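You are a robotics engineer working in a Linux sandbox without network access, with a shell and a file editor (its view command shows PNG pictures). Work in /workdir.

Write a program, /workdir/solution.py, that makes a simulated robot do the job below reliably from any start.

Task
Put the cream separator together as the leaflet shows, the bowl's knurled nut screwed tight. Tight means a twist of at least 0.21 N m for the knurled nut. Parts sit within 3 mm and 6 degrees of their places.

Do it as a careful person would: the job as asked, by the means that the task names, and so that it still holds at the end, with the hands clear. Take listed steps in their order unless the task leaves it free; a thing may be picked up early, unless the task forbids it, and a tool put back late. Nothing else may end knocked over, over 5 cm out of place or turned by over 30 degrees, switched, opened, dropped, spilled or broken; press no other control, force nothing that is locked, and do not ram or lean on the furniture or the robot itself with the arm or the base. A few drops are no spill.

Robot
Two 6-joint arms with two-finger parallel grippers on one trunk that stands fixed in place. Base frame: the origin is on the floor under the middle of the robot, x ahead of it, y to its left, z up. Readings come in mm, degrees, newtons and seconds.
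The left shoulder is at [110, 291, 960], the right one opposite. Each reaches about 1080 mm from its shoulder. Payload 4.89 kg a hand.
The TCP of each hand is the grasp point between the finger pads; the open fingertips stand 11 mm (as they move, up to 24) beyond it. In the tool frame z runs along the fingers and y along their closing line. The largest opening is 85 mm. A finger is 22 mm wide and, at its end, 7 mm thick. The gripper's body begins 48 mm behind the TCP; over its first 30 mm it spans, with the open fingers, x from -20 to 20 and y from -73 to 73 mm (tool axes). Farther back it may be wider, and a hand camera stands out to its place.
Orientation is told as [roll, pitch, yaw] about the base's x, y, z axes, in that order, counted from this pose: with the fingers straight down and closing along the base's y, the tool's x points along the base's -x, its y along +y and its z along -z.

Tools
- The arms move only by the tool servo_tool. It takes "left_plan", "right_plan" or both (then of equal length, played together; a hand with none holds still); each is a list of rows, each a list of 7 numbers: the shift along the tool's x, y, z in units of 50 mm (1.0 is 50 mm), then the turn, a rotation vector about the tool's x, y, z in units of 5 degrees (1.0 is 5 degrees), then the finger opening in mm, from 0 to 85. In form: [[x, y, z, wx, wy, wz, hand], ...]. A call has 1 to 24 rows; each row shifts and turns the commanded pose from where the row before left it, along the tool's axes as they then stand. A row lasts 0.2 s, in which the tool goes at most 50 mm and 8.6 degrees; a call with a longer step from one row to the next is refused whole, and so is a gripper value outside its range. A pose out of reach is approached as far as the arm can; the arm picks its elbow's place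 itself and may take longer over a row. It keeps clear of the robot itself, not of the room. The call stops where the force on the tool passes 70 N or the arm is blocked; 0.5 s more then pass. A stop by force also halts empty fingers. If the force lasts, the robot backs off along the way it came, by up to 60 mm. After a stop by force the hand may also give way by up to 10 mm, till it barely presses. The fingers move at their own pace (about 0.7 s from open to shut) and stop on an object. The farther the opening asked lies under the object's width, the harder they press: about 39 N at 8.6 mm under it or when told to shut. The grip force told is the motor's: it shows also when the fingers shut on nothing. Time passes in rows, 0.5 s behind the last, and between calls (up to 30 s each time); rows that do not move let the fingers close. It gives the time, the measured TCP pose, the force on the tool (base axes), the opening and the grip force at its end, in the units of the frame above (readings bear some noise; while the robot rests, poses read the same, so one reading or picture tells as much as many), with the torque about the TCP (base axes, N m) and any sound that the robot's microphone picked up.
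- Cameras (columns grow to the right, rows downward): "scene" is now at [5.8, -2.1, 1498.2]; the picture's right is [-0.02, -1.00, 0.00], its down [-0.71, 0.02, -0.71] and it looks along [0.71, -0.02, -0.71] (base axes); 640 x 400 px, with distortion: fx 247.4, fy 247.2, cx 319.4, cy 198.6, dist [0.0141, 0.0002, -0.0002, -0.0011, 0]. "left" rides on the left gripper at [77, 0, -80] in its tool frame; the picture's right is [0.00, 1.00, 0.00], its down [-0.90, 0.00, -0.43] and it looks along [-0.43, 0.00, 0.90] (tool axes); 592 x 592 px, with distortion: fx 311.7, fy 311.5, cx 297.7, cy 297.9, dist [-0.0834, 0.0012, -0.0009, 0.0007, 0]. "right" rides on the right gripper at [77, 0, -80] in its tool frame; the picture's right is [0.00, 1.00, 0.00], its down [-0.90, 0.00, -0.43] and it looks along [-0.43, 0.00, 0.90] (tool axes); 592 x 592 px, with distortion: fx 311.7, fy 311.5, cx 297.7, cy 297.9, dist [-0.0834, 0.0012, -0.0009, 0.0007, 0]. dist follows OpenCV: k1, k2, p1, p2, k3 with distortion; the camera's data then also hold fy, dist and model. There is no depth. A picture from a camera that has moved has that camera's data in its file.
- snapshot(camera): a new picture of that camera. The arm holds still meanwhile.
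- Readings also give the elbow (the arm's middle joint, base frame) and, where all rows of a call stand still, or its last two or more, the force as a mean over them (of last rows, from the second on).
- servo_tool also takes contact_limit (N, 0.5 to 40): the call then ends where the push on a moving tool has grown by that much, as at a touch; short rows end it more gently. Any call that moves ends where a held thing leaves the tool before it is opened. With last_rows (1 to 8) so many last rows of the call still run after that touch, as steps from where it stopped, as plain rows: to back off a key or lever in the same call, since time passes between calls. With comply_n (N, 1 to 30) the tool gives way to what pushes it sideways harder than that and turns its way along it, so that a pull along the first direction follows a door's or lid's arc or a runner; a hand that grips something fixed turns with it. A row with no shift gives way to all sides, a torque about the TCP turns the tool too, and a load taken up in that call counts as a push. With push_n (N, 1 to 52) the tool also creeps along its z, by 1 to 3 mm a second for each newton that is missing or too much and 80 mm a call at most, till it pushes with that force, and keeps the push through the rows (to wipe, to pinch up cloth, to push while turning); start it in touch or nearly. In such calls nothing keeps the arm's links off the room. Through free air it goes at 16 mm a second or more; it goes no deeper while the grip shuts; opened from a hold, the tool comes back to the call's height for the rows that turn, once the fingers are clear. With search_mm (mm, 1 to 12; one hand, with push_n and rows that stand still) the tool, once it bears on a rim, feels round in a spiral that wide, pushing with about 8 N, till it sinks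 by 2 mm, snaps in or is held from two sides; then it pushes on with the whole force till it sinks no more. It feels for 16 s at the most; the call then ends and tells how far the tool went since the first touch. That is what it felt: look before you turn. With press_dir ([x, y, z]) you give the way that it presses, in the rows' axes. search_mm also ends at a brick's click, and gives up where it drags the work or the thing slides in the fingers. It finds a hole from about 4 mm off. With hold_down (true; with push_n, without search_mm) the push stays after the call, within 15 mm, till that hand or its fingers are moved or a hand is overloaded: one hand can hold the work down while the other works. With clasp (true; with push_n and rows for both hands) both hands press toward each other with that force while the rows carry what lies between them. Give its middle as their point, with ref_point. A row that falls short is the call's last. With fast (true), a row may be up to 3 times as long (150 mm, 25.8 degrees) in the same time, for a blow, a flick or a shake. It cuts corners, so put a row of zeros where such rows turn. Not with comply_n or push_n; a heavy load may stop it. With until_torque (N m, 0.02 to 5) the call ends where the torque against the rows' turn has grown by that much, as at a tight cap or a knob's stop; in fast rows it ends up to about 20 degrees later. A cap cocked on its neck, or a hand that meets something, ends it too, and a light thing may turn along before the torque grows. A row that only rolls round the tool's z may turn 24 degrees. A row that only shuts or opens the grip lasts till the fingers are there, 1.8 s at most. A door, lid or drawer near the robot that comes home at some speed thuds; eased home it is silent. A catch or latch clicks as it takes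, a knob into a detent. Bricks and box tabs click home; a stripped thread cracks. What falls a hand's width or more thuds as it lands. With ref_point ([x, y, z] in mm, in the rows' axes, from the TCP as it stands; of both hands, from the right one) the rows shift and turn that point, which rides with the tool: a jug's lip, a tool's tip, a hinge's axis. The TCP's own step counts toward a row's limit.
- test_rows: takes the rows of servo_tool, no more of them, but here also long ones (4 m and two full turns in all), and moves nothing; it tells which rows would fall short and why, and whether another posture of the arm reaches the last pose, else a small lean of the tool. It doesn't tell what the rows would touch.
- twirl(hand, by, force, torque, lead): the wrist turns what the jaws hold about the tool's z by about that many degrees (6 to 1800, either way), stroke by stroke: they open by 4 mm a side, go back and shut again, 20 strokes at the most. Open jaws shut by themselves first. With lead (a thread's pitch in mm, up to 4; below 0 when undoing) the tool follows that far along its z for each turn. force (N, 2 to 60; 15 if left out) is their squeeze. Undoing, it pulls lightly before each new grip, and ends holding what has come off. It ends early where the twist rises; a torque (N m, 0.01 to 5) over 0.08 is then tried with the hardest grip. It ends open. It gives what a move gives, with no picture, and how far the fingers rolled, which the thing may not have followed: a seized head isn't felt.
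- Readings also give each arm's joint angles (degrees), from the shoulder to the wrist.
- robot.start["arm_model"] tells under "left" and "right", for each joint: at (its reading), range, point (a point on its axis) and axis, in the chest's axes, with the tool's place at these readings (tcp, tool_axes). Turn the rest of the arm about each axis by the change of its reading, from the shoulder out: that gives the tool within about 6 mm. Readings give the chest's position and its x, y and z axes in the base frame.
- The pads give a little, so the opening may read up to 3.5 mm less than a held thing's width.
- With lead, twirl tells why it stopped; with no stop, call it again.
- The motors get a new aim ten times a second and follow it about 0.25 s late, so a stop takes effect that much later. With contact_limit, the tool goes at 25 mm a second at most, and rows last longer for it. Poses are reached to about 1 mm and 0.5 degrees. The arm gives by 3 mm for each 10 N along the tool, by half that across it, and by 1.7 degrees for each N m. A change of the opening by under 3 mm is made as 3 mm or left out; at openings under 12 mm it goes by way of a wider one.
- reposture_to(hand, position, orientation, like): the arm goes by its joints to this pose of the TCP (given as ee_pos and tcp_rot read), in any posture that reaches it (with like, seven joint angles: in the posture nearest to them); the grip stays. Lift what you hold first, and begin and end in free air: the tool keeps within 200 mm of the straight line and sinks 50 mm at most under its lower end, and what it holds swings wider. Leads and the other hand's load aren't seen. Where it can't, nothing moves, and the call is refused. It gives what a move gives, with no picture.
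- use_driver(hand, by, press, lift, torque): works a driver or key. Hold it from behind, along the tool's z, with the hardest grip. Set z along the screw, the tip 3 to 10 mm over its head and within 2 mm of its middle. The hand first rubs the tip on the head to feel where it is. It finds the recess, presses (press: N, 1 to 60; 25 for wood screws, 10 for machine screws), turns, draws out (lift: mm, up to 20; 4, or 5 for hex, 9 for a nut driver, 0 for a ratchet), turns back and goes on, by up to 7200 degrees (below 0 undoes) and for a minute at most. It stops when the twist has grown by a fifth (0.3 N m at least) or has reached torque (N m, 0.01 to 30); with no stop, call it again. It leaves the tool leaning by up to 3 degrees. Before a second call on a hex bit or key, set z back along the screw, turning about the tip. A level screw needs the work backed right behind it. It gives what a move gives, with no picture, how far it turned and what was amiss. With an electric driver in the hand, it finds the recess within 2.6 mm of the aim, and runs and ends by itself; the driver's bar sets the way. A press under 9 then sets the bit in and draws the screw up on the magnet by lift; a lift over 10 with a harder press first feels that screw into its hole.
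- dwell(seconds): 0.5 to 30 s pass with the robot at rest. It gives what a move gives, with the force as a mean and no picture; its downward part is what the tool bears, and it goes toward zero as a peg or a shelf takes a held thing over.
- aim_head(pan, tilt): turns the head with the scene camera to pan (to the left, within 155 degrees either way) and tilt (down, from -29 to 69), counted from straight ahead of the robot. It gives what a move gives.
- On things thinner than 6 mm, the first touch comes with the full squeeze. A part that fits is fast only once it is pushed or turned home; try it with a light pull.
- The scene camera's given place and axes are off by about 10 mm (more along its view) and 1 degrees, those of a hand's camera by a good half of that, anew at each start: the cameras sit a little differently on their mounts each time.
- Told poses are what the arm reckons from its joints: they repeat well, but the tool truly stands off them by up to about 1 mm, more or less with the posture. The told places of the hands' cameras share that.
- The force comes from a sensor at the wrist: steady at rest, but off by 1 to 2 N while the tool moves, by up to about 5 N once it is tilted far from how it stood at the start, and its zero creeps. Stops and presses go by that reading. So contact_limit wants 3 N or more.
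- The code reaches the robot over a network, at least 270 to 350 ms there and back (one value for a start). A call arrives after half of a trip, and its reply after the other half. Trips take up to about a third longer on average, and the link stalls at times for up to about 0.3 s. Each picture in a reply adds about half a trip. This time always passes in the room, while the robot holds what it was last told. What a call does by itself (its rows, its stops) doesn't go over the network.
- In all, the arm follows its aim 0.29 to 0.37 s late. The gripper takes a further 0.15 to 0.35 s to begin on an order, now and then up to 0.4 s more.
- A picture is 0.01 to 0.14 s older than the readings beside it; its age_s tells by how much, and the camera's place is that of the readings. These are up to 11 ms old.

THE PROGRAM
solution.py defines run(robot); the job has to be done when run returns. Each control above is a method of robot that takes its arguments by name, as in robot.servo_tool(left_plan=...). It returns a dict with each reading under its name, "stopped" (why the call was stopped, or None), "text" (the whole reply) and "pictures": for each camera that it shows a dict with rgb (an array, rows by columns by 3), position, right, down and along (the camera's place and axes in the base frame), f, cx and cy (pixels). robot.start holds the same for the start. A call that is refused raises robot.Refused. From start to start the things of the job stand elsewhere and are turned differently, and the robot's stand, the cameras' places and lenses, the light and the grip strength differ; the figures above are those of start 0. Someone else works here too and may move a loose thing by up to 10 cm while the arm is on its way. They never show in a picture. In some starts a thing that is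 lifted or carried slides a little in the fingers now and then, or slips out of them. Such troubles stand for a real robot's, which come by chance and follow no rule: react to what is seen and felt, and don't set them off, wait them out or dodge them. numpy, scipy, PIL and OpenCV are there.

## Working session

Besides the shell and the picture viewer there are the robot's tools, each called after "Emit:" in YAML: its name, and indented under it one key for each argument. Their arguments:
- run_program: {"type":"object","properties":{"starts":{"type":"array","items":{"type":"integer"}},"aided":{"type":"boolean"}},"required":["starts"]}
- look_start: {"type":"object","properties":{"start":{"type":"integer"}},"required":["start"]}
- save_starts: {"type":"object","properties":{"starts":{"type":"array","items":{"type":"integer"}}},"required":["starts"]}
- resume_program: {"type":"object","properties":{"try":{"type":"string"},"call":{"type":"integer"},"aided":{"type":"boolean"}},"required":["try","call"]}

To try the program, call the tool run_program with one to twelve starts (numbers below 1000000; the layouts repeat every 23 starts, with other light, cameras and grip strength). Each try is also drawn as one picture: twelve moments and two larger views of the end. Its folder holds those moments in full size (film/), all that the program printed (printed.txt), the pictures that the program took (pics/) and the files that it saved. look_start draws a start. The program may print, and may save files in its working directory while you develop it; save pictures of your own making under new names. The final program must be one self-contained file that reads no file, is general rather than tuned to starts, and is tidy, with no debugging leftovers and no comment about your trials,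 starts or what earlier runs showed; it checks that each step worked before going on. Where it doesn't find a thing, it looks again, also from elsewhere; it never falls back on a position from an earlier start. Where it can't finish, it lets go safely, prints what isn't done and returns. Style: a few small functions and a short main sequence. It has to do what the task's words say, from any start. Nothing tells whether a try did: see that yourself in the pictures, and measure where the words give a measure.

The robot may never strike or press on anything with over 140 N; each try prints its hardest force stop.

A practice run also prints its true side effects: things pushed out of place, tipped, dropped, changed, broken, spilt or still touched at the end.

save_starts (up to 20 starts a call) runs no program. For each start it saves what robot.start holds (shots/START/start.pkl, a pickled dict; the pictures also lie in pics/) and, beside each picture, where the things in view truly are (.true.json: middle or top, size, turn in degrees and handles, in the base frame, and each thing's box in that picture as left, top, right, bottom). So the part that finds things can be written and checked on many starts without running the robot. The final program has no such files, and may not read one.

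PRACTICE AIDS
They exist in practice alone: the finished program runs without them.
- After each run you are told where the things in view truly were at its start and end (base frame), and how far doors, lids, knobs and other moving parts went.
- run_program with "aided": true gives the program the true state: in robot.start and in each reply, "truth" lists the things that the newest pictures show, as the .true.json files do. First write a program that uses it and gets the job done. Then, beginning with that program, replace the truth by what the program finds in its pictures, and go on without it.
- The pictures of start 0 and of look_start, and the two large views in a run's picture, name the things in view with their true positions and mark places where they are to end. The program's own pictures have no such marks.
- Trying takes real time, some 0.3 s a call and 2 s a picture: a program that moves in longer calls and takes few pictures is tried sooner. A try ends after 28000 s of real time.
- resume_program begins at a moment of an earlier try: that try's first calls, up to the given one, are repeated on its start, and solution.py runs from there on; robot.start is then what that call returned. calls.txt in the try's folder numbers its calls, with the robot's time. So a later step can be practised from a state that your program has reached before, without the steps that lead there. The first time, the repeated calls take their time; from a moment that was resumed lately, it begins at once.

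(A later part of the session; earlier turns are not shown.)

```bash
cd /workdir && wc -l src/*.py dev/*.py && cat src/00*.py src/10_motion.py src/20_shapes.py
```

```text
  164 src/10_motion.py
   69 src/20_shapes.py
  239 src/30_vision.py
  198 src/40_bench.py
   24 dev/ba.py
   55 dev/base.py
   13 dev/chk.py
   17 dev/col.py
   10 dev/exp.py
   80 dev/fitlab.py
   51 dev/hook.py
   15 dev/mont.py
   40 dev/off.py
   20 dev/t_bench.py
   21 dev/t_cal.py
   44 dev/t_dims.py
   18 dev/t_search.py
 1078 total
"""Assembles the cream separator in the order of its leaflet."""
from dataclasses import dataclass

import cv2
import numpy as np
from scipy.optimize import least_squares
from scipy.spatial.transform import Rotation

TABLE = 740.0
UP = np.array([0.0, 0.0, 1.0])
FINGERS_DOWN = np.diag([-1.0, 1.0, -1.0])
CAMERA_IN_TOOL = np.array([77.0, 0.0, -80.0])


class Trouble(Exception):
    """A step did not go as planned."""


# ---------------------------------------------------------------- geometry

def turn(vector):
    """Rotation matrix of a rotation vector in degrees."""
    return cv2.Rodrigues(np.radians(np.asarray(vector, float)))[0]


def turn_vector(matrix):
    return Rotation.from_matrix(matrix).as_rotvec(degrees=True)


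def wrap(degrees):
    return (degrees + 180.0) % 360.0 - 180.0


def heading(vector):
    return np.degrees(np.arctan2(vector[1], vector[0]))


def towards(degrees):
    return np.array([np.cos(np.radians(degrees)), np.sin(np.radians(degrees)), 0.0])


def unit(vectors):
    return vectors / np.maximum(np.linalg.norm(vectors, axis=-1, keepdims=True), 1e-9)


def swing(a, b):
    """The least rotation that takes direction a to direction b."""
    axis = np.cross(a, b)
    return turn(unit(axis) * np.degrees(np.arctan2(np.linalg.norm(axis), a @ b)))


@dataclass
class Pose:
    p: np.ndarray
    R: np.ndarray

    def __matmul__(self, other):
        return Pose(self.p + self.R @ other.p, self.R @ other.R)

    def inverse(self):
        return Pose(-self.R.T @ self.p, self.R.T)

    def apply(self, points):
        return np.asarray(points) @ self.R.T + self.p

    def shifted(self, shift):
        return Pose(self.p + shift, self.R)

    def at_height(self, z):
        return self.shifted((z - self.p[2]) * UP)


def upright(x, y, z, yaw=0.0):
    return Pose(np.array([x, y, z], float), turn(yaw * UP))


def tool_axes(yaw, lean=0.0, roll=0.0):
    """Fingers down, their tips swung by lean away from the camera and by roll along the closing line."""
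    return turn(yaw * UP) @ turn([roll, 0, 0]) @ turn([0, -lean, 0]) @ FINGERS_DOWN


# ---------------------------------------------------------------- arms

class Arm:
    def __init__(self, robot, side):
        self.robot, self.side = robot, side
        self.sign = 1 if side == "left" else -1
        self.base = np.array([60.0, 420.0 * self.sign, 960.0])
        self.mount, self.green, self.centre = np.zeros(6), None, None
        self.read(robot.start)
        self.opening = min(self.width, 85.0)

    def read(self, reply):
        angles = Rotation.from_euler("xyz", reply[self.side + "_tcp_rot"], degrees=True)
        self.pose = Pose(np.array(reply[self.side + "_ee_pos"], float), angles.as_matrix() @ FINGERS_DOWN)
        self.force = np.array(reply[self.side + "_force"], float)
        self.moment = np.array(reply[self.side + "_moment"], float)
        self.width = reply[self.side + "_grip_width"]
        self.reply = reply
        return reply

    def bearing(self, point):
        return heading(np.asarray(point)[:2] - self.base[:2])

    def spare(self, pose):
        """Roughly how many mm the arm has to spare at this pose; below 0 it cannot take it."""
        wrist = pose.p - 242 * pose.R[:, 2] - self.base
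        radius = np.hypot(*wrist[:2])
        if radius < 250:
            return -1.0
        plane = heading(wrist) + self.sign * np.degrees(np.arcsin(134 / radius))
        link = unit(np.cross(pose.R[:, 2], towards(plane + 90)))
        forearm = wrist - 100 * link
        roll = np.degrees(np.arccos(np.clip(-link @ pose.R[:, 0], -1, 1)))
        return min(815 - np.hypot(forearm @ towards(plane), forearm[2]), 3 * (168 - roll))

    def reachable(self, pose):
        """The pose, drawn in toward the shoulder as far as is needed."""
        for _ in range(40):
            if self.spare(pose) > 4:
                break
            pose = pose.shifted(-5 * towards(self.bearing(pose.p)))
        return pose

    def yaw_and_lean(self, pose):
        """Splits an orientation into a yaw within the wrist's range and the rest."""
        level = swing(pose.R[:, 2], -UP) @ pose.R
        bearing = self.bearing(pose.p - 242 * pose.R[:, 2])
        yaw = bearing + wrap(heading(-level[:, 0]) - bearing)
        return yaw, turn_vector(turn(-yaw * UP) @ pose.R @ FINGERS_DOWN)

    def line(self, start, end, step):
        """Poses along a straight line, eased at both ends."""
        (yaw0, lean0), (yaw1, lean1) = self.yaw_and_lean(start), self.yaw_and_lean(end)
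        angle = np.hypot(yaw1 - yaw0, np.linalg.norm(lean1 - lean0))
        count = int(np.ceil(max(np.linalg.norm(end.p - start.p) / step, angle / 7.5, 1)))
        shares = np.cumsum([0.5] + [1.0] * (count - 1) + [0.5]) / count if count > 1 else [1.0]
        return [Pose(start.p + s * (end.p - start.p),
                     turn((yaw0 + s * (yaw1 - yaw0)) * UP) @ turn(lean0 + s * (lean1 - lean0)) @ FINGERS_DOWN)
                for s in shares]

    def send(self, rows, **options):
        plan = [[float(v) for v in row] + [float(self.opening)] for row in rows]
        return self.read(self.robot.servo_tool(**{self.side + "_plan": plan}, **options))

    def move(self, *poses, step=45.0, **options):
        """Goes through the poses; returns why it was stopped, or None."""
        path = [self.pose]
        for pose in poses:
            path += self.line(path[-1], pose, step)
        path.append(path[-1])
        steps = [a.inverse() @ b for a, b in zip(path, path[1:])]
        rows = [[*(s.p / 50), *(turn_vector(s.R) / 5)] for s in steps]
        for first in range(0, len(rows), 24):
            if self.send(rows[first:first + 24], **options)["stopped"]:
                return self.reply["stopped"]
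        return None

    def grip(self, opening):
        self.opening = float(np.clip(opening, 0, 85))
        self.send([[0] * 6] * 3)

    def look(self):
        return View(self.robot.snapshot(camera=self.side)["pictures"][self.side], self)


# ---------------------------------------------------------------- the parts

GREEN, GREY, WOOD, GOLD, BLUE, RED, BLACK = range(7)
TINTS = np.array([[0, 0], [0.24, 0.12], [0.52, -0.35], [0.55, -0.9], [-0.25, 0.65], [1.1, 0.05]], np.float32)


def circle(radius, z, count):
    angles = np.arange(count) * 2 * np.pi / count
    return np.c_[radius * np.cos(angles), radius * np.sin(angles), np.full(count, z)]


class Shape:
    """A turned part: its section as (radius, height) corners, and which of them show as edges."""

    def __init__(self, name, section, edges, colour, patches, rest=TABLE):
        self.name, self.colour, self.rest = name, colour, rest
        self.section = np.array(section, float)
        self.radius, self.height = self.section.max(0)
        self.solid = np.zeros((int(self.height * 4) + 2, int(self.radius * 4) + 2), np.uint8)
        cv2.fillPoly(self.solid, [np.round(self.section * 4).astype(np.int32)], 1)
        widths = np.array([np.flatnonzero(row).max(initial=0) / 4 for row in self.solid])
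        self.envelope = np.maximum.accumulate(widths[::-1])[::-1]
        self.points = np.vstack([circle(r, z, int(np.clip(2 * r, 24, 90))) for r, z in self.section[edges]])
        self.tangents = unit(np.cross(UP, self.points))
        self.patches = np.vstack([circle(r, z, 12) for r, z in patches])

    def distance(self, points):
        """Roughly how far points (in the part's frame) are from the part and from the room under it."""
        row = np.round(points[:, 2] * 4).astype(int).clip(0, len(self.envelope) - 3)
        return np.maximum(np.hypot(points[:, 0], points[:, 1]) - self.envelope[row], points[:, 2] - self.height)

    def hides(self, points, eye):
        """Which of these points the part itself hides from the eye (all in its own frame)."""
        depths = np.arange(1.5, 2 * self.radius + self.height, 1.0)
        marks = points[:, None] + unit(eye - points)[:, None] * depths[:, None]
        column = np.round(np.hypot(marks[..., 0], marks[..., 1]) * 4).astype(int)
        row = np.round(marks[..., 2] * 4).astype(int)
        rows, columns = self.solid.shape
        inside = (row >= 0) & (row < rows) & (column < columns)
        return (inside & (self.solid[row.clip(0, rows - 1), column.clip(0, columns - 1)] > 0)).any(1)


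HOUSING = Shape("housing", [(0, 0), (88, 0), (88, 15), (66.8, 77), (56, 77), (56, 81), (52, 85.8), (11, 85.8),
                            (11, 93), (5, 93), (5, 110), (0, 115)], [3, 5, 6, 8], RED, [(62, 77)])
BASE = Shape("bowl base", [(0, 0), (34, 0), (34, 10), (28, 10), (28.1, 11.4), (11.6, 29.2), (8.8, 29.2), (8.8, 80),
                           (5, 83), (0, 83)], [2, 4, 5, 8], GREY, [(20, 21), (31, 10)])
SEAL = Shape("rubber seal", [(29.8, 2), (32, 0), (33.9, 2), (32, 4)], [0, 2], BLACK, [(32, 3.5)], TABLE + 24)
DISC = Shape("cone disc", [(26, 0), (28, 0), (28, 1.7), (12.6, 17.5), (9.6, 17.5), (9.6, 14.5)], [2, 3, 4],
             GREY, [(21, 9)], TABLE + 22)
TOP_DISC = Shape("necked top disc", [(26, 0), (28, 0), (28, 1.7), (12.5, 17.5), (12.5, 33), (9.7, 33), (9.7, 15)],
                 [2, 3, 4, 5], GOLD, [(21, 9)], TABLE + 22)
HOOD = Shape("bowl hood", [(30, 0), (34, 0), (34, 22.3), (17, 39.6), (17, 57), (9.4, 57), (9.4, 38), (30, 20)],
             [2, 3, 4, 5], GREY, [(25, 31), (13, 57)])
NUT = Shape("knurled nut", [(9, 0), (15.8, 0), (15.8, 11.3), (8.8, 12.4)], [1, 2, 3], GOLD, [(12.5, 12)])
SKIM = Shape("skim milk spout", [(58.5, 0), (62, 0), (62, 62.7), (58.7, 62.7), (58.5, 36), (23.5, 74), (23.5, 71),
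                                 (58.5, 30)], [1, 2, 3, 5], GREY, [(35, 62), (60, 62)])
CREAM = Shape("cream spout", [(58.5, 0), (62, 0), (62, 50), (58.5, 50), (58.5, 12), (22, 33), (20, 32.5), (58.5, 6)],
              [2, 3, 6], GOLD, [(35, 25), (60, 50)])
CHAMBER = Shape("float chamber", [(0, 0), (56, 0), (56, 4), (62, 4), (62, 8.3), (30, 10.6), (29.8, 46.8), (26.5, 46.8),
                                  (26.5, 11), (0, 11)], [4, 5, 6, 7], GREY, [(45, 10), (28, 47)])
FLOAT = Shape("float", [(0, 0), (23, 0), (23, 11.7), (20.2, 15.6), (6.3, 16), (6.3, 30), (5.1, 32), (0, 32)],
              [2, 3, 6], BLUE, [(15, 16)])
TANK = Shape("milk tank", [(0, 0), (25, 0), (25, 12), (42, 14), (79.5, 42), (87.5, 101), (91, 101), (91, 102.8),
                           (84.7, 102.8), (77, 43.4), (41, 17.5), (0, 17.5)], [7, 8, 9, 10], GREY,
             [(57, 31), (87.5, 103)])
COUNTS = {TANK: 1, SKIM: 1, CREAM: 1, CHAMBER: 1, FLOAT: 1, HOOD: 1, BASE: 1, TOP_DISC: 1, SEAL: 1, DISC: 6, NUT: 1}
PIPES = {SKIM: np.linspace([72, 0, 44.5], [136, 0, 38.5], 9), CREAM: np.linspace([72, 0, 19], [136, 0, 13.5], 9)}cat: 'src/00*.py': No such file or directory
```

```bash
cd /workdir && cat src/30_vision.py
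```

```text
# ---------------------------------------------------------------- seeing

def fingertip(opening):
    """How far the fingertips stand beyond the TCP at this opening."""
    return np.sqrt(57.15 ** 2 - (opening / 2 - 5.5) ** 2) - 32.85


def mount_pose(mount):
    return Pose(mount[:3], turn(mount[3:]))


def alignment(field, normals):
    """1 where an edge of the picture has this normal, -1 where it runs across."""
    nx, ny = normals[..., 0], normals[..., 1]
    return field[..., 0] * (nx * nx - ny * ny) + field[..., 1] * 2 * nx * ny


class View:
    """A picture of a hand's camera, with colours told relative to the table's green."""

    def __init__(self, picture, arm):
        self.arm, self.tool, self.opening = arm, arm.pose, arm.width
        self.told = Pose(arm.pose.apply(CAMERA_IN_TOOL),
                         np.array([picture[k] for k in ("right", "down", "along")], float).T)
        self.focal = np.array([picture["f"], picture["fy"]])
        self.centre = np.array([picture["cx"], picture["cy"]])
        self.dist = np.array(picture["dist"], float)
        self.size = np.array(picture["rgb"].shape[1::-1])
        smooth = cv2.GaussianBlur(picture["rgb"].astype(np.float32), (0, 0), 0.8) + 4
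        tint = np.log(smooth[..., [0, 2]] / smooth[..., 1:2])
        if arm.green is None:
            table = (tint < -0.04).all(2) & (smooth[..., 1] > 40)
            arm.green = np.median(tint[table], 0), np.median(smooth[table, 1])
        tint -= arm.green[0]
        labels = ((tint[:, :, None] - TINTS) ** 2).sum(3).argmin(2)
        light = smooth.max(2)
        around = cv2.morphologyEx(light, cv2.MORPH_CLOSE, np.ones((21, 21)))
        self.masks = [labels == colour for colour in range(len(TINTS))]
        self.masks.append(light < np.minimum(0.62 * around, 0.75 * arm.green[1]))
        self.image = smooth * np.float32(95 / arm.green[1])
        gx, gy = (cv2.Sobel(20 * np.sqrt(self.image), -1, *order, scale=1 / 8) for order in ((1, 0), (0, 1)))
        field = np.dstack([(gx * gx - gy * gy).sum(2), 2 * (gx * gy).sum(2)])
        self.field = cv2.GaussianBlur(field / (np.linalg.norm(field, axis=2, keepdims=True) + 25), (0, 0), 0.8)
        self.crisp = unit(self.field)

    @property
    def eye(self):
        return self.told @ mount_pose(self.arm.mount)

    def project(self, points, eye=None):
        local = (eye or self.eye).inverse().apply(points)
        flat = (local[..., :2] / np.maximum(local[..., 2:], 1.0)).clip(-1.6, 1.6)
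        x, y = flat[..., 0], flat[..., 1]
        k1, k2, p1, p2, k3 = self.dist
        r2 = x * x + y * y
        gain = 1 + r2 * (k1 + r2 * (k2 + r2 * k3))
        return self.centre + self.focal * np.stack([x * gain + 2 * p1 * x * y + p2 * (r2 + 2 * x * x),
                                                    y * gain + 2 * p2 * x * y + p1 * (r2 + 2 * y * y)], -1)

    def on_plane(self, pixels, z):
        matrix = np.array([[self.focal[0], 0, self.centre[0]], [0, self.focal[1], self.centre[1]], [0, 0, 1]])
        flat = cv2.undistortPoints(np.array(pixels, float).reshape(-1, 1, 2), matrix, self.dist)[:, 0]
        rays = np.c_[flat, np.ones(len(flat))] @ self.eye.R.T
        return self.eye.p + rays * (z - self.eye.p[2]) / np.minimum(rays[:, 2:], -1e-3)

    def at(self, image, pixels):
        spots = np.round(pixels).astype(int).clip(0, self.size - 1)
        return image[spots[..., 1], spots[..., 0]]

    def shows(self, points):
        """Which points lie in the picture and not behind the gripper."""
        pixels = self.project(points)
        seen = ((pixels > 4) & (pixels < self.size - 5)).all(-1)
        eye, local = (self.tool.inverse().apply(p) for p in (self.eye.p, points))
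        half, tip = self.opening / 2, fingertip(self.opening) + 1
        for low, high in (((-13, half - 1, -30), (13, half + 14, tip)), ((-13, -half - 14, -30), (13, 1 - half, tip)),
                          ((-20, -75, -150), (20, 75, -24))):
            with np.errstate(divide="ignore", invalid="ignore"):
                a, b = (low - eye) / (local - eye), (high - eye) / (local - eye)
            enter, leave = np.minimum(a, b).max(-1), np.maximum(a, b).min(-1)
            seen &= ~((enter < leave) & (enter < 1) & (leave > 0))
        return seen

    def covered(self, things):
        """The mask of what these parts cover."""
        mask = np.zeros(self.size[::-1], np.uint8)
        for shape, pose in things:
            rings = np.vstack([circle(r + 3, z, 24) for r, z in shape.section])
            cv2.fillConvexPoly(mask, cv2.convexHull(self.project(pose.apply(rings)).astype(np.int32)), 1)
        return mask > 0

    def normals(self, points, tangents):
        pixels = self.project(points)
        along = unit(self.project(points + 0.2 * tangents) - pixels)
        return pixels, np.stack([along[..., 1], -along[..., 0]], -1)

    def edges(self, pixels, normals, window):
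        """Offset along each normal to the best edge within the window, and that edge's strength."""
        offsets = np.arange(-np.ceil(window) - 1, np.ceil(window) + 1.1, 0.5)
        across = normals[:, ::-1] * [-1, 1]
        lines = [((pixels + k * across)[:, None] + offsets[:, None] * normals[:, None]).astype(np.float32)
                 for k in (-1.5, 0, 1.5)]
        profile = sum(cv2.remap(self.image, line, None, cv2.INTER_CUBIC) for line in lines) / 3
        slope = np.linalg.norm(profile[:, 2:] - profile[:, :-2], axis=2)
        before, here, after, offsets = slope[:, :-2], slope[:, 1:-1], slope[:, 2:], offsets[2:-2]
        peaks = here * (here >= before) * (here >= after)
        best = np.arange(len(pixels)), (np.sqrt(peaks) * np.exp(-(offsets / window) ** 2)).argmax(1)
        bend = np.minimum(before[best] - 2 * here[best] + after[best], -1e-6)
        return offsets[best[1]] + (0.25 * (before[best] - after[best]) / bend).clip(-0.5, 0.5), peaks[best]


def visible(view, shape, pose, points, screens=()):
    """Which of a part's own points show; screens are other (shape, pose) pairs in the way."""
    world = pose.apply(points)
    seen = view.shows(world)
    for other, place in ((shape, pose), *screens):
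        local, eye = (place.inverse().apply(p) for p in (world, view.eye.p))
        if other is not shape or place is not pose:
            ahead = np.linalg.norm(local, axis=1, keepdims=True) - other.radius - other.height / 2
            local = local + unit(eye - local) * np.maximum(ahead, 0)
        seen &= ~other.hides(local, eye)
    return seen


@dataclass
class Trace:
    """Edges in a view that go with points of a part."""
    view: View
    points: np.ndarray
    pixels: np.ndarray
    normals: np.ndarray
    weights: np.ndarray

    def errors(self, pose, eye=None):
        return ((self.view.project(pose.apply(self.points), eye) - self.pixels) * self.normals).sum(1)


def trace(view, shape, pose, window, screens=()):
    seen = visible(view, shape, pose, shape.points, screens)
    if seen.sum() < 15:
        return None
    pixels, normals = view.normals(pose.apply(shape.points[seen]), shape.tangents[seen] @ pose.R.T)
    offsets, strength = view.edges(pixels, normals, window)
    return Trace(view, shape.points[seen], pixels + offsets[:, None] * normals, normals,
                 ((strength - 2) / 7).clip(0, 1))


@dataclass
class Sighting:
    pose: Pose
    match: float
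    colour: float
    share: float

    @property
    def worth(self):
        return self.match * min(self.colour / 0.7, 1) * min(self.share / 0.6, 1)


def fit(view, shape, start, slack=(5, 5, 0.01, 0.01, 0.01), screens=(), windows=(4, 2.5, 1.5, 1.5)):
    """Fits a part's edges to the picture; slack is how far it may be off in x, y, z and its two tilts."""
    def posed(change):
        return start @ Pose(change[:3], turn([*change[3:], 0]))

    change = np.zeros(5)
    for window in windows:
        found = trace(view, shape, posed(change), window, screens)
        if found is None:
            return Sighting(start, 0, 0, 0)
        for _ in range(2):
            errors = found.errors(posed(change))
            slopes = np.stack([(found.errors(posed(change + d)) - errors) * 100 for d in np.eye(5) / 100], 1)
            weights = found.weights / (1 + (3 * errors / window) ** 2)
            prior = np.diag(1 / np.square(slack))
            change -= np.linalg.solve(slopes.T * weights @ slopes + prior, slopes.T * weights @ errors + prior @ change)
    pose = posed(change)
    aligned = alignment(view.at(view.crisp, found.pixels), found.normals) > 0.75
    hits = (np.abs(found.errors(pose)) < 0.9) * aligned * np.minimum(2 * found.weights, 1)
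    patches = shape.patches[visible(view, shape, pose, shape.patches, screens)]
    colours = view.at(view.masks[shape.colour], view.project(pose.apply(patches)))
    bare = ~shape.hides(shape.points, pose.inverse().apply(view.eye.p))
    return Sighting(pose, hits.mean(), colours.sum() / max(len(colours), 4), len(hits) / max(bare.sum(), 1))


def edge_scores(view, shape, axes, places):
    """How well the picture's edges run along the part's, for many places at once."""
    points, tangents = shape.points[::2] @ axes.T, shape.tangents[::2] @ axes.T
    pixels, normals = view.normals(places[:, None] + points, tangents)
    return alignment(view.at(view.field, pixels), normals).mean(1)


def search(view, shape, centre, span, foot=None, most=4, allowed=None):
    """Sightings of an upright part within span mm of a place, the best first."""
    foot = shape.rest if foot is None else foot
    step = max(2 * (view.eye.p[2] - foot - shape.height / 2) / view.focal[0], 1.0)
    offsets = np.arange(-span, span + step, step)
    places = np.stack(np.meshgrid(centre[0] + offsets, centre[1] + offsets, [foot]), -1).reshape(-1, 3)
    near = np.pad(cv2.dilate(view.masks[shape.colour].astype(np.uint8), np.ones((3, 3)))[1:-1, 1:-1], 1)
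    for patches, share in ((shape.patches[:12:6], 0.4), (shape.patches[::2], 0.5)):
        places = places[view.at(near, view.project(places[:, None] + patches)).mean(1) > share]
    places = places[view.shows(places + shape.height * UP)]
    if allowed:
        places = places[allowed(places)]
    if not len(places):
        return []
    scores = np.concatenate([edge_scores(view, shape, np.eye(3), chunk)
                             for chunk in np.array_split(places, len(places) // 2000 + 1)])
    sightings = []
    while len(sightings) < most and scores.max() > 0.1:
        best = places[scores.argmax()]
        sightings.append(fit(view, shape, upright(*best), (5, 5, 1, 0.01, 0.01)))
        scores[np.linalg.norm(places - best, axis=1) < 0.7 * shape.radius] = 0
    return sorted(sightings, key=lambda sighting: -sighting.worth)


def calibrate(arm, sightings):
    """Finds how the camera sits on its mount from (view, shape, pose, key); one key is one standing part."""
    keys = list({key: pose.p.copy() for _, _, pose, key in sightings}.items())
    index = {key: i for i, (key, _) in enumerate(keys)}
    values = np.r_[arm.mount, np.ravel([place[:2] for _, place in keys])]

    def standing(values, shape, key):
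        return upright(*values[6 + 2 * index[key]:8 + 2 * index[key]], shape.rest)

    def residuals(values):
        errors = [t.errors(standing(values, shape, key), t.view.told @ mount_pose(values[:6])) * t.weights
                  for t, shape, key in traces if t]
        return np.concatenate(errors + [values[:6] / [6, 6, 8, 0.6, 0.6, 0.6]])

    traces = [(trace(view, shape, pose, 2), shape, key) for view, shape, pose, key in sightings]
    for loss in ("soft_l1", "cauchy"):
        solution = least_squares(residuals, values, loss=loss, f_scale=0.5, x_scale="jac", max_nfev=25)
        values = solution.x
        arm.mount = values[:6]
        traces = [(trace(view, shape, standing(values, shape, key), 1.5), shape, key)
                  for view, shape, _, key in sightings]
    return values[6:8]
```

```bash
cd /workdir && cat src/40_bench.py dev/hook.py dev/exp.py build.sh; cat dev/off.py
```

```text
# ---------------------------------------------------------------- what stands where

@dataclass(eq=False)
class Thing:
    shape: Shape
    pose: Pose

    def __iter__(self):
        return iter((self.shape, self.pose))


def best_turn(views, shape, pose, marks, screens, period=360):
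    """The yaw at which marks, points of a part such as its pipe, fall on the part's colour."""
    angles = np.arange(0, period, 1.0)
    votes, counts = np.zeros((2, len(angles)))
    points = np.vstack([marks @ turn(angle * UP).T for angle in angles])
    for view in views:
        seen = visible(view, shape, pose, points, screens).reshape(len(angles), -1)
        right = view.at(view.masks[shape.colour], view.project(pose.apply(points))).reshape(len(angles), -1)
        votes, counts = votes + (seen * right).sum(1), counts + seen.sum(1)
    share = votes / np.maximum(counts, len(marks) * 0.7)
    near = np.arange(-12, 13)
    peak = max(range(period), key=lambda i: share[(i + near[8:-8]) % period].sum())
    weights = np.maximum(share[(peak + near) % period] - 0.5 * share[peak], 0)
    return peak + near @ weights / max(weights.sum(), 1e-6), share[peak]


class Bench:
    """The table, the housing with what is built on it, and the loose parts."""

    def __init__(self, views, centre):
        self.housing = Thing(HOUSING, upright(*centre, TABLE))
        feet = np.vstack([np.array([[98, 0, 6], [101, 0, 6]]) @ turn(a * UP).T for a in (60, 180, 300)])
        self.facing = (best_turn(views, HOUSING, self.housing.pose, feet, (), 120)[0] + 60) % 120 - 60
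        self.stack, self.loose = [self.housing], []
        self.cells = np.stack(np.meshgrid(np.arange(400, 1400, 5.0), np.arange(-900, 900, 5.0), [TABLE]), -1)[:, :, 0]
        green = self.seen_as(views, GREEN)
        labels = cv2.connectedComponents(cv2.morphologyEx(green.astype(np.uint8), cv2.MORPH_OPEN, np.ones((5, 5))))[1]
        top = np.argwhere(labels == np.bincount(labels[labels > 0]).argmax())[:, ::-1]
        outline = cv2.fillConvexPoly(np.zeros(green.shape, np.uint8), cv2.convexHull(top.astype(np.int32)), 1)
        self.inland = 5 * cv2.distanceTransform(outline, cv2.DIST_L2, 5)
        self.to_leaflet = self.to_board = None

    def map_fixtures(self, views):
        """Maps the distance from the board and from what stands tall on the table, such as the leaflet."""
        def distance(mask, least):
            mask = cv2.morphologyEx((mask & (self.inland > 15)).astype(np.uint8), cv2.MORPH_OPEN, np.ones((least,) * 2))
            return 5 * (cv2.distanceTransform(1 - mask, cv2.DIST_L2, 5) - cv2.distanceTransform(mask, cv2.DIST_L2, 5))

        wood = self.seen_as(views, WOOD, 10)
        self.to_board = distance(cv2.morphologyEx(wood.astype(np.uint8), cv2.MORPH_CLOSE, np.ones((9, 9))) > 0, 25)
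        self.to_leaflet = distance(self.seen_as(views, GREY) & ~self.seen_as(views, GREEN) & (self.to_board > 10), 9)

    @property
    def things(self):
        return self.stack + self.loose

    def seen_as(self, views, colour, height=0):
        """Which cells some view shows in this colour, known parts left aside."""
        cells = self.cells + height * UP
        return np.any([view.shows(cells) & view.at(view.masks[colour] & ~view.covered(self.things), view.project(cells))
                       for view in views], 0)

    def lookup(self, grid, points):
        index = np.round((points[..., :2] - self.cells[0, 0, :2]) / 5).astype(int)
        return grid[index[..., 1].clip(0, grid.shape[0] - 1), index[..., 0].clip(0, grid.shape[1] - 1)]

    def room_for(self, shape, places, but=None):
        """Which places lie on the table and are not taken by another part."""
        free = self.lookup(self.inland, places) > 5
        for thing in [self.housing] + self.loose:
            if thing is not but:
                least = 0.8 * (thing.shape.radius + shape.radius) if thing.shape is not TANK else 45 + shape.radius
                free &= np.linalg.norm((places - thing.pose.p)[:, :2], axis=1) > least
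        return free

    def screens(self, view, point, but=None):
        """The parts that may stand between the camera and a point."""
        def near(thing):
            line, offset = (view.eye.p - point)[:2], (thing.pose.p - point)[:2]
            share = np.clip(offset @ line / max(line @ line, 1), 0, 1)
            return np.linalg.norm(offset - share * line) < thing.shape.radius + 60
        return [thing for thing in self.things if thing is not but and thing.shape.height > 40 and near(thing)]

    def judge(self, views, shape, pose, but=None):
        """How well the views agree that a part stands here, and its place in the best of them."""
        seen = [fit(view, shape, pose, (2, 2, 0.5, 0.01, 0.01), self.screens(view, pose.p, but), (3, 1.5))
                for view in views if view.shows(pose.p + shape.height * UP)]
        seen = sorted((s for s in seen if s.share > 0.4), key=lambda s: -s.worth)[:2]
        return (np.mean([s.worth for s in seen]) * (0.8 + 0.1 * len(seen)), seen[0].pose) if seen else (0, pose)

    def take_stock(self, views, shapes=COUNTS):
        """Adds the parts that the views show and that are not known yet."""
        for shape in shapes:
            missing = COUNTS[shape] - sum(thing.shape is shape for thing in self.things)
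            places = []
            for view in views if missing else ():
                for seen in search(view, shape, view.on_plane(view.centre, TABLE)[0], 400, most=missing + 2,
                                   allowed=lambda spots: self.room_for(shape, spots)):
                    if seen.worth > 0.35 and all(np.linalg.norm(seen.pose.p - p.p) > 4 for p in places):
                        places.append(seen.pose.at_height(shape.rest))
            judged = sorted((self.judge(views, shape, pose) for pose in places), key=lambda pair: -pair[0])
            for worth, pose in judged:
                if missing and worth > 0.45 and self.room_for(shape, pose.p[None])[0]:
                    self.loose.append(Thing(shape, self.aligned(views, shape, pose)))
                    missing -= 1

    def aligned(self, views, shape, pose, but=None):
        """The upright pose of a part, with a spout's x along its pipe."""
        pose = upright(*pose.p[:2], shape.rest)
        if shape not in PIPES:
            return pose
        others = [thing for thing in self.things if thing is not but and thing.shape.colour == shape.colour
                  and thing.shape.radius > 40]
        return upright(*pose.p, best_turn(views, shape, pose, PIPES[shape], others)[0])

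    def clearance(self, points, but=None):
        """The least distance of points from the other parts, the leaflet and, if asked at its level, the board."""
        gaps = [np.maximum(self.lookup(self.to_leaflet, points) + 0.2 * (points[:, 2] - TABLE), points[:, 2] - 1080)]
        if but is None or but.pose.p[2] < TABLE + 8:
            board = self.lookup(self.to_board, points)
            gaps.append(np.maximum(board, points[:, 2] - TABLE - np.where(board < -25, 43, 10)))
        for thing in self.things:
            local = thing.pose.inverse().apply(points)
            if thing is not but:
                gaps.append(thing.shape.distance(local))
            if thing.shape in PIPES:
                offsets = local[:, None] - PIPES[thing.shape]
                gaps.append(np.maximum(np.linalg.norm(offsets[..., :2], axis=2), offsets[..., 2]).min(1) - 10)
        return np.min(gaps)

    def safe_height(self, start, end):
        """A height at which nothing stands within a hand's breadth of the way."""
        way = np.linspace(start[:2], end[:2], 20)
        return 25 + max([TABLE + 45] + [pose.p[2] + shape.height for shape, pose in self.things
                                        if np.linalg.norm(way - pose.p[:2], axis=1).min() < shape.radius + 170])


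def sight_housing(view, centre, span):
    """The housing in a view whose camera may sit some way off its told place."""
    seen = [s for rise in (-15, -5, 5, 15) for s in search(view, HOUSING, centre, span, TABLE + rise, most=1)]
    seen = [fit(view, HOUSING, s.pose, (5, 5, 5, 0.3, 0.3)) for s in seen]
    return max((s for s in seen if s.worth > 0.55), key=lambda s: s.worth, default=None)


def park(arm, height=1100.0):
    if np.linalg.norm(arm.pose.p[:2] - [500, 480 * arm.sign]) > 10:
        rise = arm.reachable(arm.pose.at_height(max(height, arm.pose.p[2])))
        arm.move(rise, Pose(np.array([500, 480 * arm.sign, rise.p[2]]), tool_axes(0)))


def view_from(arm, pose):
    arm.move(arm.reachable(pose))
    return arm.look()


def overview(arm, shift=0.0, height=1090.0):
    """Views of this arm's half of the table, the last one toward its middle."""
    return [view_from(arm, Pose(np.array([x + shift, y * arm.sign + shift, height]), tool_axes(0, lean)))
            for x, y, lean in ((630, 440, 0), (850, 400, 20), (760, 100, 5))]


def view_housing(arm, views):
    """Looks at the housing from several sides, which shows where it is and how the camera sits."""
    seen = sight_housing(views[-1], (780, 0), 250) or sight_housing(overview(arm, -60)[-1], (780, 0), 300)
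    if seen is None:
        raise Trouble("the housing is not to be seen")
    bearing = arm.bearing(seen.pose.p)
    above = arm.reachable(Pose(seen.pose.at_height(990).p, tool_axes(bearing)))
    close = [view_from(arm, Pose(above.p - drop * UP, tool_axes(bearing + yaw)))
             for drop, yaw in ((0, 0), (70, -100), (70, 0), (70, 100))]
    sightings = [(view, HOUSING, s.pose, HOUSING) for view in close if (s := sight_housing(view, seen.pose.p, 30))]
    if len(sightings) < 3:
        raise Trouble("the housing is not seen well enough")
    return close, calibrate(arm, sightings)


def survey(arms):
    """Finds the housing and the loose parts, and calibrates both hand cameras on them."""
    wide, close = [], []
    park(arms[1])
    for arm in arms:
        wide += overview(arm)
        views, centre = view_housing(arm, wide)
        close += views
        park(arm)
    bench = Bench(wide + close, centre)
    bench.take_stock(wide + close[::4])
    for arm in arms:
        sightings = [(view, thing.shape, fit(view, *thing, (5, 5, 1, 0.01, 0.01), bench.screens(view, thing.pose.p, thing)), thing)
                     for thing in bench.things for view in wide + close if view.arm is arm]
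        arm.centre = calibrate(arm, [(view, shape, s.pose, key) for view, shape, s, key in sightings if s.worth > 0.6])
    for thing in bench.loose:
        thing.pose = Pose(bench.judge(wide + close, *thing, thing)[1].at_height(thing.shape.rest).p, thing.pose.R)
    bench.map_fixtures(wide + close)
    return bench


import pickle, io, json, os, sys, traceback
np.set_printoptions(precision=2, suppress=True, linewidth=200)
_LOG = open('log.txt', 'a')
def log(*a): print(*a, file=_LOG, flush=True)
class Spy:
    def __init__(s, robot, n=0): s.r = robot; s.start = robot.start; s.Refused = robot.Refused; s.n = n; s.last = dict(robot.start); s.meta = {}
    def __getattr__(s, name):
        def call(**kw):
            r = getattr(s.r, name)(**kw); s.n += 1
            side = kw.get('hand') or kw.get('camera') or ('left' if 'left_plan' in kw else 'right')
            if name == 'snapshot':
                p = r['pictures'][side]
                if side != 'scene':
                    pickle.dump((side, {k: v for k, v in p.items() if k != 'rgb'}, cv2.imencode('.png', p['rgb'])[1], {k: v for k, v in s.last.items() if k != 'pictures'}), open(f'v{s.n:04d}.pkl', 'wb'))
                log(f'  #{s.n} snap {side}')
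            elif side + '_ee_pos' in r:
                s.last.update(r); o = {k: v for k, v in kw.items() if 'plan' not in k}
                extra = [l for l in r['text'].split('\n') if not l.startswith(('left', 'right', 'time', 'chest', 'head'))]
                log(f"  #{s.n} {name[:5]} {side[0]} t{r['time']} {r[side+'_ee_pos']} {r[side+'_tcp_rot']} F{r[side+'_force']} M{r[side+'_moment']} w{r[side+'_grip_width']} g{r[side+'_gripper_force']}", o or '', r['stopped'] or '', extra or '')
                if 'truth' in r: s.truth = r['truth']
            if 'truth' in r and name == 'snapshot': s.truth = r['truth']
            return r
        return call
class _P(pickle.Pickler):
    def persistent_id(s, o):
        if isinstance(o, Spy): return ('robot',)
        if isinstance(o, Shape): return ('shape', o.name)
        if isinstance(o, type) and globals().get(o.__name__) is o and o.__module__ == Pose.__module__: return ('class', o.__name__)
def save_state(robot, state, tag):
    with open(f'state_{robot.n:04d}.pkl', 'wb') as f: _P(f).dump(state)
    log(f'=== {tag} state at call {robot.n}')
def load_state(robot, path):
    class U(pickle.Unpickler):
        def persistent_load(s, i):
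            if i[0] == 'robot': return robot
            if i[0] == 'class': return globals()[i[1]]
            return next(v for v in globals().values() if isinstance(v, Shape) and v.name == i[1])
    return U(open(path, 'rb')).load()
def begin(robot, resume=None):
    robot = Spy(robot)
    if resume:
        robot.n = int(resume[-8:-4]); arms, bench = load_state(robot, resume)
        for arm in arms: arm.read(robot.start)
    else:
        arms = [Arm(robot, side) for side in ('left', 'right')]; bench = survey(arms)
        log([(a.mount, a.centre) for a in arms], bench.facing)
        log([(t.shape.name, t.pose.p[:2].round(1).tolist()) for t in bench.loose])
        save_state(robot, (arms, bench), 'survey')
    return robot, arms, bench
def run(robot):
    robot, arms, bench = begin(robot)
    a = arms[0]
    for g in (85, 56, 30, 12):
        a.grip(g); a.grip(g)
        T = Pose(np.array([760, 490, 770.]), tool_axes(0)); a.move(T.at_height(900), T)
        a.move(T.at_height(745), step=1.0, contact_limit=3); a.grip(g)
        print(g, a.width, a.pose.p, a.force, 'tip', a.pose.p[2] - 740, fingertip(a.width))
        a.move(T.at_height(800))
    print([(a.mount, a.centre) for a in arms], bench.facing, len(bench.loose))
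#!/bin/bash
cd /workdir; cat src/*.py > solution.py
if [ "$1" = dev ]; then cat dev/hook.py dev/exp.py >> solution.py; fi
python3 -m py_compile solution.py
import sys,glob,json,re,time,pickle,os
import numpy as np
from PIL import Image
np.set_printoptions(precision=2,suppress=True,linewidth=200)
for f in sorted(glob.glob('/workdir/src/*.py')): exec(compile(open(f).read(),f,'exec'))
class FakeRobot:
    start={s+k:v for s in('left','right') for k,v in{'_tcp_rot':[0,0,0],'_ee_pos':[500,0,1000],'_force':[0,0,0],'_moment':[0,0,0],'_grip_width':85}.items()}
NOM=Pose(CAMERA_IN_TOOL,np.array([[0,1,0],[-.9026,0,-.4305],[-.4305,0,.9026]]).T)
def loadpic(f):
    p=json.load(open(f[:-4]+'.json'));p['rgb']=np.array(Image.open(f).convert('RGB'));return p
def mkview(f,arm,width=85):
    p=loadpic(f);arm.pose=Pose(np.array(p['position']),np.array([p[k] for k in('right','down','along')]).T)@NOM.inverse();arm.width=width
    v=View(p,arm);v.file=f;v.rgb=p['rgb'];return v
def files(run,side): return sorted([f for f in glob.glob(f'/workdir/runs/{run}/pics/*_{side}.png') if '/000_' not in f],key=lambda f:int(f.split('/')[-1].split('_')[0]))
def truth(s):
    T={}
    for t in json.load(open(f'/workdir/shots/{s%23}/pics/000_scene.true.json'))['things']:
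        c=np.array(t['centre']);a=t['yaw']
        if 'spout' in t['name']: c=c-40*towards(a+(180 if 'skim' in t['name'] else 0))
        T.setdefault(t['name'],[]).append(c)
    return T
def overlay(v,items,sc=2,pad=14):
    im=cv2.resize(v.rgb,None,fx=sc,fy=sc,interpolation=cv2.INTER_CUBIC);im=(255*(im/255)**.7).astype(np.uint8);U=[]
    for sh,pose in items:
        P=sh.points[visible(v,sh,pose,sh.points)];uv=v.project(pose.apply(P));U.append(v.project(pose.apply(sh.points)))
        for u in uv: cv2.circle(im,tuple(int(x) for x in((u+.5)*sc-.5).round()),1,(0,255,255),-1)
    U=np.vstack(U);a=np.clip(U.min(0)-pad,0,560).astype(int)*sc;b=np.clip(U.max(0)+pad,30,592).astype(int)*sc
    return im[a[1]:b[1],a[0]:b[0]][::-1,::-1]
def sheet(ims,out='/workdir/pics/m.png',W=1600):
    x=y=h=0;S=np.zeros((5000,W,3),np.uint8);w=0
    for im in ims:
        im=im[:,:W]
        if x+im.shape[1]>W: x=0;y+=h;h=0
        S[y:y+im.shape[0],x:x+im.shape[1]]=im;x+=im.shape[1];h=max(h,im.shape[0]);w=max(w,x)
    Image.fromarray(S[:y+h,:w]).save(out)
def views007(st,side):
    offs=np.array([[float(x) for x in m.split()] for m in re.findall(r'\[([^\]]*)\]',open(f'/workdir/runs/007_start{st}/printed.txt').read().strip().split('\n')[2])])
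    arm=Arm(FakeRobot,side);V=[mkview(f,arm) for f in files(f'007_start{st}',side)[:7]]
    for v,o in zip(V,offs[:7] if side=='left' else offs[8:]): d=v.tool.R@(CAMERA_IN_TOOL-o);v.told=v.told.shifted(d);v.tool=v.tool.shifted(d)
    return arm,V
```

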